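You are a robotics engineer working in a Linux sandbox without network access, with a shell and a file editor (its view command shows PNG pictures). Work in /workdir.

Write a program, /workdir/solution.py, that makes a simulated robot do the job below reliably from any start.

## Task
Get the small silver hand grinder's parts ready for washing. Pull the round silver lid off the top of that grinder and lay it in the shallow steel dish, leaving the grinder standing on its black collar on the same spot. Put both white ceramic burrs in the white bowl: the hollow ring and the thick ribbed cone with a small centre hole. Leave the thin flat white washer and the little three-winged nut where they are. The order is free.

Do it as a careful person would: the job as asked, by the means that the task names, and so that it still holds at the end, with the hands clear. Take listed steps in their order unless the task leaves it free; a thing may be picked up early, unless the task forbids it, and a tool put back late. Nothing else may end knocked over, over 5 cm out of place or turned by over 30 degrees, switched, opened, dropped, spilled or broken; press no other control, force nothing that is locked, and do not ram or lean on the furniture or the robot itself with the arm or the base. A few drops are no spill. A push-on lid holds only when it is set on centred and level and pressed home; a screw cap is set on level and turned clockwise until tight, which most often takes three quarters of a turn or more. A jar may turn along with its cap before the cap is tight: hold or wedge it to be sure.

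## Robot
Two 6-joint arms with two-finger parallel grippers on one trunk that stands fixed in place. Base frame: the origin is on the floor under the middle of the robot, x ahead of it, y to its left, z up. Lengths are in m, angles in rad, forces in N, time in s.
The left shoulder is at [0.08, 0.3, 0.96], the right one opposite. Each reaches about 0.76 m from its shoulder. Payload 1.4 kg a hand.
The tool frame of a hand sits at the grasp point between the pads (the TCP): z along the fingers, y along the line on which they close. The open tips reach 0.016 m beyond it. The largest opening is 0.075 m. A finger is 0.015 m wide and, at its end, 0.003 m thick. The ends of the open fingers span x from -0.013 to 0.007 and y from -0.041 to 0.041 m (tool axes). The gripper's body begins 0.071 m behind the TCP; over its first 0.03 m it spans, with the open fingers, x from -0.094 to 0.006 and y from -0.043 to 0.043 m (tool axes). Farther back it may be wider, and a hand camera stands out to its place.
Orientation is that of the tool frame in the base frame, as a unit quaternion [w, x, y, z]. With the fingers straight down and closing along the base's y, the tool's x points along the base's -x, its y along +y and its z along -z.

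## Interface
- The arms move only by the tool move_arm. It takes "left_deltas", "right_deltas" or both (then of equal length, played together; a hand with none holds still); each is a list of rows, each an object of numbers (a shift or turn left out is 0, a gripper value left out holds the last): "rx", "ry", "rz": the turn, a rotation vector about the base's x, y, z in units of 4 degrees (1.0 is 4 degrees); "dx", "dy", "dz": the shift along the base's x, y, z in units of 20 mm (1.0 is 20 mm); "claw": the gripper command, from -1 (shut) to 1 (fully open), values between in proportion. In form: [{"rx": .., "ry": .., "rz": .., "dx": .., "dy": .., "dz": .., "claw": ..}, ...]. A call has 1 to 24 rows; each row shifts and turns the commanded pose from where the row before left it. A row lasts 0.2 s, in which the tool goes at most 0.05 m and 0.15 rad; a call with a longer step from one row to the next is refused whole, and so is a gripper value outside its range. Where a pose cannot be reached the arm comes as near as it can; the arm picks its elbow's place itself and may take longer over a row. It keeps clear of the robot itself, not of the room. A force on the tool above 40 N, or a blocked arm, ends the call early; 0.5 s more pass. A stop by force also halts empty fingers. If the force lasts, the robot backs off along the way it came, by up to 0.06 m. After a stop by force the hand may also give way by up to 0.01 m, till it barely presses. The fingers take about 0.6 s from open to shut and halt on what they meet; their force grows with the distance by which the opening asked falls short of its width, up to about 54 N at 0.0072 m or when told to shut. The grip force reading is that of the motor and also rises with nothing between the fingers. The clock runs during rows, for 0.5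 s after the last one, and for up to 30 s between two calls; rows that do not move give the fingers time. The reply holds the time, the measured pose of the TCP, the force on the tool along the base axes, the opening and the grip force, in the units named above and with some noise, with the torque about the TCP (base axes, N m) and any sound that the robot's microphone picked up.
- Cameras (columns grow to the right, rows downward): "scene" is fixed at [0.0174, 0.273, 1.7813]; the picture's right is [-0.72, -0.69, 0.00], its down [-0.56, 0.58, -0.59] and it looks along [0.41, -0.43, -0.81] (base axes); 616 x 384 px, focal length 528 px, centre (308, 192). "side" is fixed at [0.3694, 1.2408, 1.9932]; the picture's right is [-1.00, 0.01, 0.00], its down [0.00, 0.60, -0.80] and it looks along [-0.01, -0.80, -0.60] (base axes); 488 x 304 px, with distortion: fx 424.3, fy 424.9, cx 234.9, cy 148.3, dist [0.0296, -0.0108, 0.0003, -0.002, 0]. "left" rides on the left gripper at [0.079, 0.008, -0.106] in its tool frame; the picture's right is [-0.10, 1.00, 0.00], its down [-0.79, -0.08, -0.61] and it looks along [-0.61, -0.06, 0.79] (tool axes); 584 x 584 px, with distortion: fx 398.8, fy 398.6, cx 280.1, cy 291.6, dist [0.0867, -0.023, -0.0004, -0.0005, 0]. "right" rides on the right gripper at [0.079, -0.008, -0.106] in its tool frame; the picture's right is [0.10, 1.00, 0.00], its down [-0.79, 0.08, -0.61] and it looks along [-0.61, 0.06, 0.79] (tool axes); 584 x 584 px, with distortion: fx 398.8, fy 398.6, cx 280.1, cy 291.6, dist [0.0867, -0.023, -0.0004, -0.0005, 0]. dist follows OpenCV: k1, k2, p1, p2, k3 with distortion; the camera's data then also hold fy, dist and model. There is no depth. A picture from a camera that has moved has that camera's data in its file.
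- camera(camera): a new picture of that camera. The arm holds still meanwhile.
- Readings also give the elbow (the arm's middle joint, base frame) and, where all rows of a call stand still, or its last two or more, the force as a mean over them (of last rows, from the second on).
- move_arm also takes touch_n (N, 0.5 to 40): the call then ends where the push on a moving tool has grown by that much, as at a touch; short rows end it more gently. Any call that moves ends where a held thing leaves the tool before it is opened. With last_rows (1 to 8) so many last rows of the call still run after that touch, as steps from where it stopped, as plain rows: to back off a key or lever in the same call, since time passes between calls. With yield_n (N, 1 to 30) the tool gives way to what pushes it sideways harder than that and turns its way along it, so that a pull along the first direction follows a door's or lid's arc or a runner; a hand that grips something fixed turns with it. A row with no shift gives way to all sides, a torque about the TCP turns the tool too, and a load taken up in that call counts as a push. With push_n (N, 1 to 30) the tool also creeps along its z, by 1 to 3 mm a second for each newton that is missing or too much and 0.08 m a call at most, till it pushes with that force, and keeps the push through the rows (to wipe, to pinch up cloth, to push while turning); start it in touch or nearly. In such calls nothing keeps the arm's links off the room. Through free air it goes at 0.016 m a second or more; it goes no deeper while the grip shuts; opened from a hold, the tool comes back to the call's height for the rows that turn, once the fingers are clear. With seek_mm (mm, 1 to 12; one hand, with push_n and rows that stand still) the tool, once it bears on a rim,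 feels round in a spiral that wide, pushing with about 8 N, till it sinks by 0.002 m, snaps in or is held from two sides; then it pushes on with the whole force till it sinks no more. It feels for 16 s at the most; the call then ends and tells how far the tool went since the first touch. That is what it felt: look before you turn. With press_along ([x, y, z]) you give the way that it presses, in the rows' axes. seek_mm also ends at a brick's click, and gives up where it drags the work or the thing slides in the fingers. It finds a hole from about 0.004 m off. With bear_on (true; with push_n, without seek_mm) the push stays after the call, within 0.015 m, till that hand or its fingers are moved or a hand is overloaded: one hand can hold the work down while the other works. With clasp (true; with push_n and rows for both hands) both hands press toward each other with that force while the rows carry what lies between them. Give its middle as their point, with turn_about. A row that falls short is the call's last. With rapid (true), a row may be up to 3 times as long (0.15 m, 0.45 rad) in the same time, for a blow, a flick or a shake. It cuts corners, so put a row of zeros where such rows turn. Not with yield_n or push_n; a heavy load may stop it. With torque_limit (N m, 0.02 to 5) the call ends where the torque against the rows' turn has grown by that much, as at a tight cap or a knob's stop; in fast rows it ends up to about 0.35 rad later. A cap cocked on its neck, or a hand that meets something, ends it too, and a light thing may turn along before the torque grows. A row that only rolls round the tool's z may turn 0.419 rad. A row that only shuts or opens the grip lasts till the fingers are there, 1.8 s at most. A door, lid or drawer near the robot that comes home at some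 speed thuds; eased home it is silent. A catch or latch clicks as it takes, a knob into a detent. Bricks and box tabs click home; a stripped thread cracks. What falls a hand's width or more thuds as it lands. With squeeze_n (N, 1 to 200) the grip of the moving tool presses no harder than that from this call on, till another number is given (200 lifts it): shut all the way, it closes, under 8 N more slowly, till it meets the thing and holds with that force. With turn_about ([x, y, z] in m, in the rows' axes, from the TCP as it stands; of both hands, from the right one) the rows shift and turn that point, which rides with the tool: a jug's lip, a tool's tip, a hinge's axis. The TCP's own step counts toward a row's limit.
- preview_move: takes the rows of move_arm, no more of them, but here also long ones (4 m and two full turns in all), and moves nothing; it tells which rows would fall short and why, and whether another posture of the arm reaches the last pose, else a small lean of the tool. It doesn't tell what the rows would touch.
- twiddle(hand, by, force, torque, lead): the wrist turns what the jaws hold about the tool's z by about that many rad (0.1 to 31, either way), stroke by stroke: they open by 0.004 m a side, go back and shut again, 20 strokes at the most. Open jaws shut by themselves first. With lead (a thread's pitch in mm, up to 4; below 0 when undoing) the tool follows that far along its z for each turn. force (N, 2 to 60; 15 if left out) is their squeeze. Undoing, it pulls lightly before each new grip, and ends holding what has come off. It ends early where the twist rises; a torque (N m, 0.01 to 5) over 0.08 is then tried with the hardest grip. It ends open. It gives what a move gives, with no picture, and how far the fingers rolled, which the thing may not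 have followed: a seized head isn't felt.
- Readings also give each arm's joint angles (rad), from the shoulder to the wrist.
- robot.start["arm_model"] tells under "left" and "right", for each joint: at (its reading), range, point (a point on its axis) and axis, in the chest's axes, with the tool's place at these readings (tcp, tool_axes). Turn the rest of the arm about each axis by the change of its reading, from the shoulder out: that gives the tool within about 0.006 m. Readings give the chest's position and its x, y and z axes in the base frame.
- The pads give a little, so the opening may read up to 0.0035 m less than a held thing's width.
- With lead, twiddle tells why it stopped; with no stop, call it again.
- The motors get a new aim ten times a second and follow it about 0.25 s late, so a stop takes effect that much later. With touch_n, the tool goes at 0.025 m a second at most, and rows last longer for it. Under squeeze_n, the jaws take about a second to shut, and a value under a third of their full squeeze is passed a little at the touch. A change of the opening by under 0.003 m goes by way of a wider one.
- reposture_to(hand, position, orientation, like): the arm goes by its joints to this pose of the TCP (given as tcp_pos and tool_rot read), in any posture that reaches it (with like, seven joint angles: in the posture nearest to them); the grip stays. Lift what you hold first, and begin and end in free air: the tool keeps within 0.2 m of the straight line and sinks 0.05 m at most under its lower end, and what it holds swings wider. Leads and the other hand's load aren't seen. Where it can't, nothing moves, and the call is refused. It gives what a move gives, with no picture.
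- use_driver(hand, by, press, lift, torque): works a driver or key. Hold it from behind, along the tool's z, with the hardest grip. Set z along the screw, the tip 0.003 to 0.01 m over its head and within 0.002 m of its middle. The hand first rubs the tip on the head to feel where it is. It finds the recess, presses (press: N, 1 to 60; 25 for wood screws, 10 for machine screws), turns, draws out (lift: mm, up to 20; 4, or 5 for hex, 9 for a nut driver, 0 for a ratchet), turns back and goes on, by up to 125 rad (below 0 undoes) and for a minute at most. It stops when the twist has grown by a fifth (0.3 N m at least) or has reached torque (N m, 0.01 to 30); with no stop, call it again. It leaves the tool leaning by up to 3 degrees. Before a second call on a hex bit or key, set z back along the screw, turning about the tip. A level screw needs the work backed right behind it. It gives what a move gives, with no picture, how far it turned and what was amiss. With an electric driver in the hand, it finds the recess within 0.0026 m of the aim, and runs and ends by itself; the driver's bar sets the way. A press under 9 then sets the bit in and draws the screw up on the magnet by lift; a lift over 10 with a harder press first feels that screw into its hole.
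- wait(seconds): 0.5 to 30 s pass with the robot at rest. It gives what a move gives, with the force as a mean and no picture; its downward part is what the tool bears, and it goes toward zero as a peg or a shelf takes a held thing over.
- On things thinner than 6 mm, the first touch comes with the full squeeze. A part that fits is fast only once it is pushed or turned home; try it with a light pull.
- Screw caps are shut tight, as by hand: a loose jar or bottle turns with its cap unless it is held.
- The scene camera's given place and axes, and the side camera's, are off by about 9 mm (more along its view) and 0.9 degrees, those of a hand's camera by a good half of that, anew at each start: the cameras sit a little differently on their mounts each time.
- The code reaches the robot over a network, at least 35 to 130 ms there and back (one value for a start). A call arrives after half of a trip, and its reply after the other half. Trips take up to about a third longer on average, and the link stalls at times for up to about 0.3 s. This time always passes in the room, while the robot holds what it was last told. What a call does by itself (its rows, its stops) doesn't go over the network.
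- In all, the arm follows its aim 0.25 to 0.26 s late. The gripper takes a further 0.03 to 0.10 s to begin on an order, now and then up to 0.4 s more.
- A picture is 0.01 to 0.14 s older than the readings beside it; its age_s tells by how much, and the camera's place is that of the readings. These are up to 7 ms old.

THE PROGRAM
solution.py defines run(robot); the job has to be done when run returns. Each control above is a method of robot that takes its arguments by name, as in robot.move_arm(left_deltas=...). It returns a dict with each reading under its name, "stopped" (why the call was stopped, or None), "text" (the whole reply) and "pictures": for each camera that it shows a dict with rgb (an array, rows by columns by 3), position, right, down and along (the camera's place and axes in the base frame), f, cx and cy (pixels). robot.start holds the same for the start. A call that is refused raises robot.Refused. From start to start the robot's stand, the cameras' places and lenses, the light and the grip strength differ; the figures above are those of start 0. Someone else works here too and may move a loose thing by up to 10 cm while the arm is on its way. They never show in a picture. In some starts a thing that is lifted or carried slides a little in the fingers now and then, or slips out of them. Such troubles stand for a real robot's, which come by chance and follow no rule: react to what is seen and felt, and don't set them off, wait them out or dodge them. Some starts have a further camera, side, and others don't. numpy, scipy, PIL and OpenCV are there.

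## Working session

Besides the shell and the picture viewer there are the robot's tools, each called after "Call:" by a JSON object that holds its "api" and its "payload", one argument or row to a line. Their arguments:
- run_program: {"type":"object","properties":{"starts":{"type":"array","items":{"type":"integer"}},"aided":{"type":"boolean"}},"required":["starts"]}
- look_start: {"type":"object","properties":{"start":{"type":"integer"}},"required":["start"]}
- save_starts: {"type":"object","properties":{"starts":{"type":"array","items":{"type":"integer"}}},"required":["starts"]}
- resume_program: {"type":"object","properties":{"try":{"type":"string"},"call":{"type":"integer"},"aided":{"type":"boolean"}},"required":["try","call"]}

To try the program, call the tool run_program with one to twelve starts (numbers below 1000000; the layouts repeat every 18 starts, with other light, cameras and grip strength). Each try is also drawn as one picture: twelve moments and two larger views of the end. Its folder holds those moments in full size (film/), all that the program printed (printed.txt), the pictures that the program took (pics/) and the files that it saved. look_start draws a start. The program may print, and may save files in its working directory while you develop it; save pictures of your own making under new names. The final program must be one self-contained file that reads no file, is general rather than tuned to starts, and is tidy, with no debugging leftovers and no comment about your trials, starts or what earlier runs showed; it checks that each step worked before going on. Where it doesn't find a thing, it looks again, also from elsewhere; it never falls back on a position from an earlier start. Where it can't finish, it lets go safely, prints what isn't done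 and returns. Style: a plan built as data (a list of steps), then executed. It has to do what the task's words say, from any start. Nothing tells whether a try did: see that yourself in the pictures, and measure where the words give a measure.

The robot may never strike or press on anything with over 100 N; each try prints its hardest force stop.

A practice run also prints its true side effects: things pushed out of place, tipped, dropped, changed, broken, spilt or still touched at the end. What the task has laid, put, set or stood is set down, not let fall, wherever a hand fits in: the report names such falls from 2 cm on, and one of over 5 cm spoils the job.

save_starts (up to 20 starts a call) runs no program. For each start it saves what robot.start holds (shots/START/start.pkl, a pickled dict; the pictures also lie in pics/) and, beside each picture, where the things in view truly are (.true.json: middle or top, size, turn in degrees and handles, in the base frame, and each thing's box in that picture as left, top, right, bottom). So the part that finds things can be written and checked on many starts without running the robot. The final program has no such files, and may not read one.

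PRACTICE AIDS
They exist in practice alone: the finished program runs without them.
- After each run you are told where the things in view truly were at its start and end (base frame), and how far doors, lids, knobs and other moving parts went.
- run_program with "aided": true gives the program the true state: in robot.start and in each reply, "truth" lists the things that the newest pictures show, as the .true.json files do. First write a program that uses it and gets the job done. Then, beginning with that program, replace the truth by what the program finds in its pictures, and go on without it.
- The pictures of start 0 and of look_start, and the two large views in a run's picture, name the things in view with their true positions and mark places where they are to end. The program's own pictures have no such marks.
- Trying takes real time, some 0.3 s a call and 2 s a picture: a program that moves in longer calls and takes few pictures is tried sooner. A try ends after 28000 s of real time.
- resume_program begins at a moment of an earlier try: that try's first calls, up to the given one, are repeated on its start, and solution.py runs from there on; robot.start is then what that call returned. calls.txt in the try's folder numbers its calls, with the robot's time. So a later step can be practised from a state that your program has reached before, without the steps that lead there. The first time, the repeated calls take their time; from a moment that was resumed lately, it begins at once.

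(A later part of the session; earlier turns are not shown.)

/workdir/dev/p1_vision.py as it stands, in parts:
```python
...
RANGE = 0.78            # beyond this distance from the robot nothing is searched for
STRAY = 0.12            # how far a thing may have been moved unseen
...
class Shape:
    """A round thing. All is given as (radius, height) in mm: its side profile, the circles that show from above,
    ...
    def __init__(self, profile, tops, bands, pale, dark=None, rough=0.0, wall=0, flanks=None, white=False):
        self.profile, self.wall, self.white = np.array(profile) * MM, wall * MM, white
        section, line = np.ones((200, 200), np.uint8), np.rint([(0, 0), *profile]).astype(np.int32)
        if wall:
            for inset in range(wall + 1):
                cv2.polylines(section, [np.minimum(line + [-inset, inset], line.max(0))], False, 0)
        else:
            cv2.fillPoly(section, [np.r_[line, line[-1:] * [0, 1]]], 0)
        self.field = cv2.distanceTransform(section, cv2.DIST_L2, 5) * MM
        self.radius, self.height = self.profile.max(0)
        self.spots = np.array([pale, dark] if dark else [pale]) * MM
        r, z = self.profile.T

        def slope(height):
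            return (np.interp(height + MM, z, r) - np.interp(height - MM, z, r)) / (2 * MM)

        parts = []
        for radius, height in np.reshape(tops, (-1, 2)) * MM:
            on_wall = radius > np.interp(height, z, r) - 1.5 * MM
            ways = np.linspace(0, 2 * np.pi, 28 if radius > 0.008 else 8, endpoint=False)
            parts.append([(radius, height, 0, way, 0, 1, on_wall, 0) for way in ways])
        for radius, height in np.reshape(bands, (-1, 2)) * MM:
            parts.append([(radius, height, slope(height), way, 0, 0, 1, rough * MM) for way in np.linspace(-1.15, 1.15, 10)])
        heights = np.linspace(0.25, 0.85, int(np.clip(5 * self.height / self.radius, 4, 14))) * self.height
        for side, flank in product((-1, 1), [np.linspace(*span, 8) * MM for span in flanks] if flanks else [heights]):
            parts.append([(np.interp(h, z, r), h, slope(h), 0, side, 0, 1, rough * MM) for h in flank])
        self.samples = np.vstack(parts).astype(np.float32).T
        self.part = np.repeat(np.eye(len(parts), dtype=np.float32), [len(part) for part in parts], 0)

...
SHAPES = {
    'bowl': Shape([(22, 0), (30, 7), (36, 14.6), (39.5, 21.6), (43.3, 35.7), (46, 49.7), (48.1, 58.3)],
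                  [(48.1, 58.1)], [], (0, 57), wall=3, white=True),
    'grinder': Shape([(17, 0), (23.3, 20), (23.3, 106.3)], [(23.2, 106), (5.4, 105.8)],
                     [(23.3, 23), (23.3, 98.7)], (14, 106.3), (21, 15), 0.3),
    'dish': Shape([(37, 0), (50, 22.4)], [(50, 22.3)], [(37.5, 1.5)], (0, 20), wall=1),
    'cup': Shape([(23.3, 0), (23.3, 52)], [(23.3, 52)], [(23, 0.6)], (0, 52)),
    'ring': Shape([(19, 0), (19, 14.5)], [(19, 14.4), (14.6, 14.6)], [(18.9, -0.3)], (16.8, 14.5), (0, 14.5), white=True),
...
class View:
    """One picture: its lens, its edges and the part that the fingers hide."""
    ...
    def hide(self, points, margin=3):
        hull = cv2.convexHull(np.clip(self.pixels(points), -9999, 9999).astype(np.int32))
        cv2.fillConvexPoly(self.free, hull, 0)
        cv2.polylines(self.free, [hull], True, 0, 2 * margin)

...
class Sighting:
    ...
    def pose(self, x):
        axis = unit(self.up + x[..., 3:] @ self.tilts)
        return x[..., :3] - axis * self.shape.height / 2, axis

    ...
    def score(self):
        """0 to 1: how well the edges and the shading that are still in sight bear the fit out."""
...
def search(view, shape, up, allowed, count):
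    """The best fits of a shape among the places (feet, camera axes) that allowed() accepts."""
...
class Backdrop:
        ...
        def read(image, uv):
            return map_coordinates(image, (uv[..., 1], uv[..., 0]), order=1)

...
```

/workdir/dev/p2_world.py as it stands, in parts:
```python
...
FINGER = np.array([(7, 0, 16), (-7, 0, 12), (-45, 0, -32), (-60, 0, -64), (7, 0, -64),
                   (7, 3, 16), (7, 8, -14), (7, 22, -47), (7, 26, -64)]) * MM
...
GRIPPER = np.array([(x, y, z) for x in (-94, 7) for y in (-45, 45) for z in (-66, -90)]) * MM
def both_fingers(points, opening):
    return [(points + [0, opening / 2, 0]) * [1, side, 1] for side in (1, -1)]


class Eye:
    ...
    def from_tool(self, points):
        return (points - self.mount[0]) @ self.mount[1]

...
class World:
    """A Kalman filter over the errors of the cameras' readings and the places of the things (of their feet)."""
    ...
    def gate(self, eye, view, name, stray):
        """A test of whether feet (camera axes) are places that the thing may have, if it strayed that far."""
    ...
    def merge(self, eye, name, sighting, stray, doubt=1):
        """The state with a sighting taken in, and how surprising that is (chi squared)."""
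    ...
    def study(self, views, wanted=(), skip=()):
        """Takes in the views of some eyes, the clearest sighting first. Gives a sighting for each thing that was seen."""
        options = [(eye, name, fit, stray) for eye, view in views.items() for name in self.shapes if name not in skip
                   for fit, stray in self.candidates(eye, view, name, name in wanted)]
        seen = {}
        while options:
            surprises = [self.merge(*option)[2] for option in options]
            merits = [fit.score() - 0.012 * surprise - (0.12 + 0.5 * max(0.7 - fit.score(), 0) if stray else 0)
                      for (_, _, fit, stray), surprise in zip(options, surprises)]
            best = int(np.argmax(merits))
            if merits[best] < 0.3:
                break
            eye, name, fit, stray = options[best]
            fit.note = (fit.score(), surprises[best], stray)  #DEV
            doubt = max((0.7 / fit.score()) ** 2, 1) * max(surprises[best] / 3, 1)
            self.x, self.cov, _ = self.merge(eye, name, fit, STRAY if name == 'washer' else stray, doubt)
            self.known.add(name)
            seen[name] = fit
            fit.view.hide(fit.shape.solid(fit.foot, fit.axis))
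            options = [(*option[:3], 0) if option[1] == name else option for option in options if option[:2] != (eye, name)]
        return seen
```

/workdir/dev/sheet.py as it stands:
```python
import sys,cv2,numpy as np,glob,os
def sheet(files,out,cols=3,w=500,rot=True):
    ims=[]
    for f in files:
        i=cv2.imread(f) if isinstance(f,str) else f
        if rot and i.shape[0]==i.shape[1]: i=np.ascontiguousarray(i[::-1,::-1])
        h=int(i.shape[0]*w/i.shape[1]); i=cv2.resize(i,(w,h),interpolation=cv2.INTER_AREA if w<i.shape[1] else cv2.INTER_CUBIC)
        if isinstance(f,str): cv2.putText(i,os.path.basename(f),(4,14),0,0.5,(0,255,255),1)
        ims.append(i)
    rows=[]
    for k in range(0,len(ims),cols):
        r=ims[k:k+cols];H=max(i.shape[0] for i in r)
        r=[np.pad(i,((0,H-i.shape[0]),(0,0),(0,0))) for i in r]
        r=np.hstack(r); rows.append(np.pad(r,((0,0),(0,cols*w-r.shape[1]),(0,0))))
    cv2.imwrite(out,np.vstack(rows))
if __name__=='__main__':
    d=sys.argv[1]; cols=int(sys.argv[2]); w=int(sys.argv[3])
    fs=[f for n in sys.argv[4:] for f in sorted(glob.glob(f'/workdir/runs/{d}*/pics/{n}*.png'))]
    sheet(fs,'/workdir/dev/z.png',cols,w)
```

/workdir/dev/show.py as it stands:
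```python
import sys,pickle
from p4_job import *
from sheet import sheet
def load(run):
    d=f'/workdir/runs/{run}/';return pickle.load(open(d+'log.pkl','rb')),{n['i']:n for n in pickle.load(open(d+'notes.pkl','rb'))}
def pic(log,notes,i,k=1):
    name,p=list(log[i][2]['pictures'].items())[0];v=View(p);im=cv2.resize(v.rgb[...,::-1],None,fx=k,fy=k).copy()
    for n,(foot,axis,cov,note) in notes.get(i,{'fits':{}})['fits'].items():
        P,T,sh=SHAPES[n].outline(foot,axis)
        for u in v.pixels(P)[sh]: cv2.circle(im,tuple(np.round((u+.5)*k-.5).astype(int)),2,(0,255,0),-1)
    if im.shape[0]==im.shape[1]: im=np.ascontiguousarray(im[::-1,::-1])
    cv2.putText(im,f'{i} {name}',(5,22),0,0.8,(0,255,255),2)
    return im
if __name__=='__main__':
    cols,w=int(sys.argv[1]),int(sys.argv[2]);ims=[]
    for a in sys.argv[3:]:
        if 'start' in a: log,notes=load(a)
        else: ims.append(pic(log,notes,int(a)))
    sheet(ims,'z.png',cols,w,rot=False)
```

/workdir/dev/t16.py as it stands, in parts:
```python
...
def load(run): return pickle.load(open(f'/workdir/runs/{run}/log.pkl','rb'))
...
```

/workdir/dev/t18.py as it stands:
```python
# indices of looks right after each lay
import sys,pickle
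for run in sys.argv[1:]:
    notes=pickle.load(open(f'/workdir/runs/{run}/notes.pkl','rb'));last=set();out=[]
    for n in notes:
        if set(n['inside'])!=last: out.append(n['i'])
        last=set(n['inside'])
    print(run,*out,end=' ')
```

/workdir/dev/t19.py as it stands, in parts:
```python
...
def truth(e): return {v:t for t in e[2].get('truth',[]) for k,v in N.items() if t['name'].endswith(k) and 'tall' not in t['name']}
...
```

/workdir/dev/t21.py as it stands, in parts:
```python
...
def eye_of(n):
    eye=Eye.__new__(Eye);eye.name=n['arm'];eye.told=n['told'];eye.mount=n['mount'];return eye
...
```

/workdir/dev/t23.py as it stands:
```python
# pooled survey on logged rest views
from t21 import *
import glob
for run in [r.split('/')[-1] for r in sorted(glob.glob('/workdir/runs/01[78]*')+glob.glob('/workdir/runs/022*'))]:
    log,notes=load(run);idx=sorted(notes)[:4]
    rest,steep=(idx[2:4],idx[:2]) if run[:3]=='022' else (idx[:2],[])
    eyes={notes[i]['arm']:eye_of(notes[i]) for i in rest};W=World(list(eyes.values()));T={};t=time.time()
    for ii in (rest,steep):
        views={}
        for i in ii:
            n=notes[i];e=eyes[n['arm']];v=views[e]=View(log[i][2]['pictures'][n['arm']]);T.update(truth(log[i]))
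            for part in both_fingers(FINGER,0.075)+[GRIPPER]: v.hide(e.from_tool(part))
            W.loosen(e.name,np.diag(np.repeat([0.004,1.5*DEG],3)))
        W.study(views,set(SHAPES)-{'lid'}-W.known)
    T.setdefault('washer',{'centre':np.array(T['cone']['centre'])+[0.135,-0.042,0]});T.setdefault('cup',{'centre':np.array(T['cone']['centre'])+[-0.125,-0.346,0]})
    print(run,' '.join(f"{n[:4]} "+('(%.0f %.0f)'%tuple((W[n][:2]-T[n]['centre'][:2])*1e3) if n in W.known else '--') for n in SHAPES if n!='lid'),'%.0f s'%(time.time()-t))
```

```bash
cd /workdir/dev; sed -i 's/if flanks else \[heights\]/if flanks is not None else [heights]/' p1_vision.py; cat > t24.py <<'E'
from t21 import *
import glob
V={'cup':[SHAPES['cup'],Shape([(23.3,0),(23.3,52)],[(22.8,52)],[(23,0.6)],(0,52),flanks=[(3,22)]),Shape([(23.3,0),(23.3,52)],[(22.8,52)],[(23,0.6)],(0,52),flanks=[]),Shape([(23.3,0),(23.3,52)],[(22.5,52)],[(23.3,0.3)],(0,52),rough=0.3)],
   'dish':[SHAPES['dish'],Shape([(37,0),(50,22.4)],[(50,22.3)],[(37.5,1.5)],(0,20),flanks=[]),Shape([(37,0),(50,22.4)],[(50,22.3),(36,1.5)],[(37.5,1.5)],(0,20),flanks=[]),Shape([(37,0),(50,22.4)],[(50,22.3)],[(38.5,3)],(0,20),rough=0.7,flanks=[])]}
name=sys.argv[1];rows=[]
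for run in [r.split('/')[-1] for r in sorted(glob.glob('/workdir/runs/018*')+glob.glob('/workdir/runs/022*'))]:
    log,notes=load(run);idx=sorted(notes)[:4]
    for i in (idx if run[:3]=='022' else idx[:2]):
        n=notes[i];e=eye_of(n);T=truth(log[i])
        if name not in T or (name=='cup' and n['arm']=='left'): continue
        v=View(log[i][2]['pictures'][n['arm']])
        for part in both_fingers(FINGER,0.075)+[GRIPPER]: v.hide(e.from_tool(part))
        W=World([e]);place,axes=e.pose(v,np.zeros(6));c=np.array(T[name]['centre']);row=[]
        for sh in V[name]:
            best=[0,0]
            for f in search(v,sh,axes[2],W.gate(e,v,name,STRAY),5):
                x,_,chi=W.merge(e,name,f,STRAY);p=x[W.slots[name]]
                if np.hypot(*p[:2])>0.8: continue
                k=int(np.linalg.norm(p[:2]-c[:2])>0.04);best[k]=max(best[k],f.score()-0.012*chi)
            row+=best
        rows.append(row)
rows=np.array(rows);np.set_printoptions(precision=2,suppress=True,linewidth=200)
for k in range(len(V[name])): print(k,'true',np.sort(rows[:,2*k]),'\n  false',np.sort(rows[:,2*k+1])[-6:])
E
python3 t24.py cup; python3 t24.py dish
```

```text
0 true [0.   0.   0.   0.   0.48 0.48 0.5  0.56 0.57 0.57 0.58 0.6  0.62 0.63 0.66 0.68] 
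  false [0.36 0.36 0.37 0.42 0.43 0.48]
1 true [0.   0.   0.   0.   0.   0.   0.4  0.47 0.49 0.5  0.51 0.52 0.52 0.57 0.57 0.62] 
  false [0.34 0.37 0.44 0.45 0.47 0.53]
2 true [0.   0.   0.   0.   0.   0.   0.53 0.55 0.59 0.64 0.72 0.73 0.75 0.76 0.77 0.8 ] 
  false [0.43 0.44 0.45 0.47 0.48 0.48]
3 true [0.   0.   0.   0.   0.49 0.57 0.58 0.59 0.61 0.64 0.66 0.67 0.67 0.69 0.71 0.72] 
  false [0.38 0.43 0.43 0.46 0.49 0.5 ]
0 true [0.   0.   0.   0.   0.   0.   0.   0.   0.   0.3  0.31 0.33 0.43 0.43 0.46 0.47 0.51 0.52 0.52 0.53 0.6  0.61 0.68 0.68 0.68 0.72 0.76 0.78 0.83 0.84 0.87 0.87] 
  false [0.5  0.5  0.51 0.52 0.53 0.59]
1 true [0.   0.   0.   0.   0.   0.   0.   0.08 0.47 0.51 0.55 0.62 0.64 0.64 0.64 0.67 0.67 0.68 0.7  0.71 0.72 0.74 0.76 0.79 0.8  0.82 0.82 0.83 0.89 0.9  0.9  0.9 ] 
  false [0.56 0.57 0.59 0.6  0.61 0.66]
2 true [0.   0.   0.   0.   0.   0.   0.   0.29 0.33 0.37 0.42 0.42 0.43 0.44 0.45 0.46 0.46 0.46 0.48 0.49 0.5  0.5  0.55 0.56 0.58 0.58 0.6  0.6  0.61 0.61 0.61 0.63] 
  false [0.44 0.45 0.49 0.51 0.52 0.57]
3 true [0.   0.   0.   0.   0.   0.   0.   0.32 0.61 0.62 0.66 0.71 0.72 0.73 0.78 0.78 0.78 0.8  0.8  0.82 0.84 0.85 0.85 0.86 0.87 0.9  0.9  0.9  0.9  0.93 0.94 0.94] 
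  false [0.62 0.63 0.64 0.64 0.66 0.66]
```

```bash
cd /workdir/dev; python3 - <<'E'
s=open('p1_vision.py').read()
s=s.replace("'dish': Shape([(37, 0), (50, 22.4)], [(50, 22.3)], [(37.5, 1.5)], (0, 20), wall=1),","'dish': Shape([(37, 0), (50, 22.4)], [(50, 22.3)], [(38.5, 3)], (0, 20), rough=0.7, wall=1, flanks=[]),")
s=s.replace("'cup': Shape([(23.3, 0), (23.3, 52)], [(23.3, 52)], [(23, 0.6)], (0, 52)),","'cup': Shape([(23.3, 0), (23.3, 52)], [(22.6, 52)], [(23.2, 0.4)], (0, 52), rough=0.2, flanks=[]),")
open('p1_vision.py','w').write(s)
s=open('p2_world.py').read()
s=s.replace("""            surprises = [self.merge(*option)[2] for option in options]
            merits = [fit.score() - 0.012 * surprise - (0.12 + 0.5 * max(0.7 - fit.score(), 0) if stray else 0)
                      for (_, _, fit, stray), surprise in zip(options, surprises)]
""","""            states, _, surprises = zip(*[self.merge(*option) for option in options])
            merits = [fit.score() - 0.012 * surprise - (0.12 + 0.5 * max(0.7 - fit.score(), 0) if stray else 0)
                      - 10 * max(np.hypot(*state[self.slots[name][:2]]) - RANGE, 0)
                      for (_, name, fit, stray), state, surprise in zip(options, states, surprises)]
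""")
open('p2_world.py','w').write(s)
E
grep -n "'dish'\|'cup'" p1_vision.py; grep -c RANGE p2_world.py; python3 t23.py
```

```text
131:    'dish': Shape([(37, 0), (50, 22.4)], [(50, 22.3)], [(38.5, 3)], (0, 20), rough=0.7, wall=1, flanks=[]),
132:    'cup': Shape([(23.3, 0), (23.3, 52)], [(22.6, 52)], [(23.2, 0.4)], (0, 52), rough=0.2, flanks=[]),
2
017_start0 bowl (1 6) grin (2 7) dish (3 5) cup -- ring (-0 7) cone (0 8) wash (2 10) 13 s
017_start2 bowl (0 3) grin (1 4) dish (2 4) cup (3 4) ring (-1 4) cone (0 5) wash (0 8) 11 s
017_start4 bowl (-2 0) grin (-1 3) dish (-0 1) cup (-1 1) ring (-3 4) cone (-1 3) wash (-4 6) 9 s
018_start0 bowl (-0 3) grin (1 5) dish (3 4) cup -- ring (-1 6) cone (-0 7) wash (-0 8) 11 s
018_start1 bowl (0 -4) grin (-3 -6) dish (-5 -4) cup (-8 -2) ring (2 -5) cone (1 -6) wash (-0 -7) 10 s
018_start3 bowl (1 -2) grin (-0 -2) dish (-2 -1) cup -- ring (0 -1) cone (1 -2) wash (2 -3) 9 s
018_start5 bowl (1 -2) grin (0 -1) dish (0 -2) cup -- ring (2 -1) cone (2 -1) wash (30 -22) 9 s
022_start1 bowl (0 -6) grin (-2 -6) dish (-5 -5) cup (-8 -2) ring (1 -4) cone (1 -6) wash (-1 -6) 13 s
022_start12 bowl (2 -2) grin (-0 -2) dish (-1 -1) cup (-3 1) ring (3 -0) cone (2 -2) wash (2 -0) 12 s
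022_start14 bowl (-0 -1) grin (-1 1) dish (-1 -0) cup (0 1) ring (-1 2) cone (-0 0) wash (0 1) 13 s
022_start15 bowl (2 -3) grin (1 -2) dish (-0 -3) cup (-1 -4) ring (2 -1) cone (2 -1) wash (0 -0) 12 s
022_start16 bowl (1 0) grin (1 -1) dish (-0 -2) cup (1 -1) ring (0 0) cone (1 -1) wash (4 -1) 14 s
022_start17 bowl (-0 1) grin (-0 2) dish (0 1) cup (2 1) ring (-0 2) cone (-0 2) wash (0 4) 17 s
```

```bash
cd /workdir/dev; python3 - <<'E' > args.txt
import pickle
for run in ('022_start15','022_start16','022_start17','022_start1'):
    N=[n for n in pickle.load(open(f'/workdir/runs/{run}/notes.pkl','rb')) if n['arm']=='left' and n['loads'].get('left',[0])[0]=='grinder']
    t=[int(l.split()[0]) for l in open(f'/workdir/runs/{run}/trace.txt') if 'STEP pull' in l][0]
    print(run,[n['i'] for n in N if n['i']<=t][-1],[n['i'] for n in N if n['i']>t][0],end=' ')
E
python3 show.py 4 400 $(cat args.txt)
```

```text
(no output)
```

View /workdir/dev/z.png

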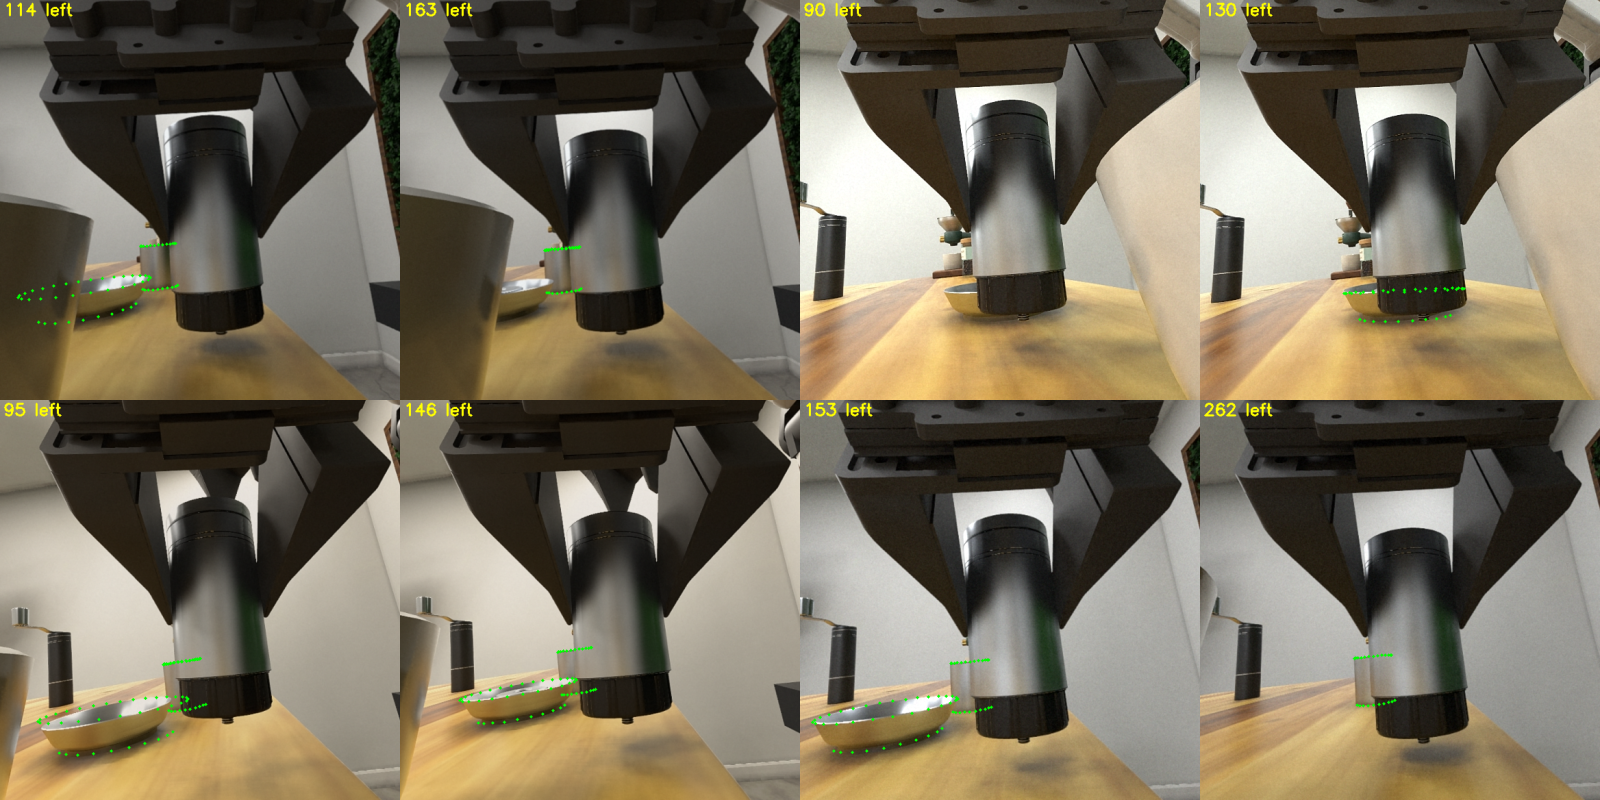

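```bash
cd /workdir/runs; for r in 017* 018* 019* 020* 021* 022*; do echo $r $(grep "held" $r/trace.txt | grep "in hand" | sed 's/.*held \([0-9.]*\) \([0-9]*\) in hand \[\([^]]*\)\].*/\3/' | awk '{printf "%s,%s,%s ", $1,$3,$5}'); done; grep -B3 "left the tool" 010_start4/trace.txt | cut -c1-160 | head -20; grep -n "STEP\|grasp" 010_start4/trace.txt | tail -3
```

```text
017_start0 0.,-0.1,0. 0.,-0.1,-0. -0.,-0.1,-0.1 0.,-0.2,0.1 0.2,-0.3,0.3 0.1,-0.2,0.1 0.1,-0.2,0.1 0.1,-0.2,0.1
017_start2 -0.2,-0.,0. -0.2,-0.1,0.1 -0.2,-0.,0.1 -0.2,0.1,-0.1 -0.1,-0.1,0.1 -0.3,0.2,-0.1 -0.3,0.2,-0.2 -0.1,-0.,0.1 -0.1,-0.,0.1 -0.1,0.,0.1 -0.1,-0.,0.1 -0.1,-0.1,0.2 -0.,-0.1,0.2 -0.,-0.1,0.1
017_start4 0.5,-0.4,0. 0.4,-0.3,-0.1 0.5,-0.3,-0.1 0.6,-0.5,0.1 0.5,-0.5,0.1 0.5,-0.4,-0.1 0.4,-0.4,-0.2 0.6,-0.5,0. 0.5,-0.4,-0.1 0.5,-0.4,-0. 0.5,-0.4,-0.1 0.6,-0.5,0.1 0.6,-0.5,0.1 0.6,-0.7,0.3
018_start0 1.3,-0.3,0.1 1.4,-0.4,0.2 1.5,-0.6,0.4
018_start1 -0.1,-0.2,0.1 -0.2,-0.1,0. -0.2,-0.1,0. -0.1,-0.2,0. -0.1,-0.2,0.1 -0.2,-0.,-0.1
018_start3 -0.7,1.,-0.3 -0.8,1.,-0.4 -0.7,0.9,-0.3
018_start5 0.,-0.1,0. 0.1,-0.1,0.1 0.,-0.1,0. -0.,0.,-0.1 0.,-0.,-0. 0.,-0.,0. 3.7,2.8,-0.3
019_start3 -4.4,-1.4,-0.2 -4.4,-1.5,-0.1 -4.4,-1.6,-0. -4.4,-1.5,-0.1 -4.4,-1.5,-0.1
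020_start3
021_start3 -0.6,0.9,-0.2 -0.6,0.8,-0.1 -0.6,0.8,-0.1 -0.6,0.8,-0.1 -0.6,0.9,-0.2 -0.6,0.8,-0.1
022_start1 0.,-0.1,0. -0.,0.,-0. 0.1,-0.2,0.1 0.1,-0.1,0.1 6.5,0.7,1.6 6.5,0.7,1.5 6.4,0.8,1.3 6.5,0.6,1.5 6.5,0.7,1.6 6.5,0.6,1.6 6.5,0.7,1.6 6.5,0.7,1.5 6.5,0.6,1.6 6.5,0.7,1.4
022_start12
022_start14
022_start15 0.9,-0.,0.1 0.7,0.2,-0.1 0.8,0.,0.1 0.3,1.4,-1.6 2.8,3.4,-2.2 2.7,3.5,-2.3 2.7,3.5,-2.3 2.9,3.3,-2. 8.6,3.9,0.2 12.9,5.4,0.5 12.9,5.4,0.6 13.1,5.1,0.9 13.1,5.1,1. 13.,5.2,0.8
022_start16 -0.3,0.,-0.1 -0.3,0.,-0.1 -0.3,0.1,-0.1 -0.3,-0.1,0.1 -0.2,-0.2,0.2 -0.1,-0.3,0.3 -0.1,-0.3,0.3 -0.1,-0.3,0.3 -0.1,-0.3,0.3
022_start17 1.8,-0.5,0.1 1.8,-0.5,0.1 1.8,-0.5,0.1 1.8,-0.4,-0. 1.9,-0.5,0.1 1.9,-0.5,0.1 1.8,-0.4,-0. 1.7,-0.3,-0.1 1.8,-0.4,0. 1.8,-0.4,-0. 1.8,-0.4,0. 1.9,-0.5,0.2 1.9,-0.5,0.2 1.9,-0.5,0.1 1.9,-0.5,0.1 1.9,-0.5,0.2
115   pull 0 [-0.5 -1.1  0.4] [-0.3 -0.1  0. ] [-4.8 -1.1 -3. ] [1.4 0.3 3.5] 0.044 [0.461, -0.066, 1.0]
117   pull 1 [-1.1 -1.7  0.9] [-0.5 -0.3 -0.2] [-5.5 -0.7 -2.8] [1.3 0.4 3.2] 0.044 [0.461, -0.067, 1.0]
119   pull 2 [-1.3 -2.2  1.5] [-0.3 -0.7  0. ] [-4.1 -0.9 -4.3] [ 1.2 -0.2  3.8] 0.044 [0.46, -0.067, 1.0]
121   HALT right stopped in row 3 (right hand): the held thing left the tool; the commanded pose is now the measured one []
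98:114   grasp lid 0.044
108:130 STEP lay the lid in the dish
123:142 STEP stand the grinder on its spot
```

```bash
cd /workdir/dev; for r in 15 16 17 1; do grep -A12 RELEASED /workdir/runs/022_start$r/trace.txt | grep look | head -2 | cut -c1-200; done; python3 show.py 3 480 $(python3 t18.py 022_start15 022_start16 022_start17)
```

```text
185 look l 3.9 1.9 -2.2 -0.8 1.3 1.7 | grin 0.83/2 (-0 2) bowl 0.49/8 (2 2) t72
188 look l 0.9 0.1 -1.1 -0.5 1.0 2.1 | cup 0.75/1 (2 1) bowl 0.63/1 (1 2) wash 0.58/0 dish 0.61/3 (2 1) grin 0.62/9 (-0 2) t74
154 look l 2.0 -5.7 -15.0 2.2 2.4 -1.0 | grin 0.90/1 (-1 -3) bowl 0.37/5 (1 -2) dish 0.52/6 (1 -3) t73
157 look l 1.1 -2.6 -8.8 0.8 3.0 -1.2 | wash 0.72/1 bowl 0.71/1 (1 -3) dish 0.60/0 (1 -3) cup 0.54/1 (-0 -3) grin 0.40/7 (-1 -2) t74
169 look l 4.9 -1.7 -1.7 0.7 0.6 -2.3 | grin 0.55/2 (-1 -3) bowl 0.47/2 (1 -3) wash 0.49/0 (-4 -4) t76
172 look l 0.4 -5.0 2.9 -1.3 -0.6 -1.5 | bowl 0.77/1 (1 -3) wash 0.68/1 grin 0.62/2 (-0 -3) dish 0.57/1 (1 -3) t78
282 look l -3.7 5.9 -15.9 1.8 3.7 0.5 | grin 0.92/1 (-13 3) bowl 0.50/2 (-3 -1) t119
285 look l -4.8 0.3 -8.8 -0.6 2.9 0.3 | cup 0.83/2 (-7 -1) bowl 0.77/1 (-6 0) wash 0.63/6 grin 0.66/10 (-12 2) t120
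```

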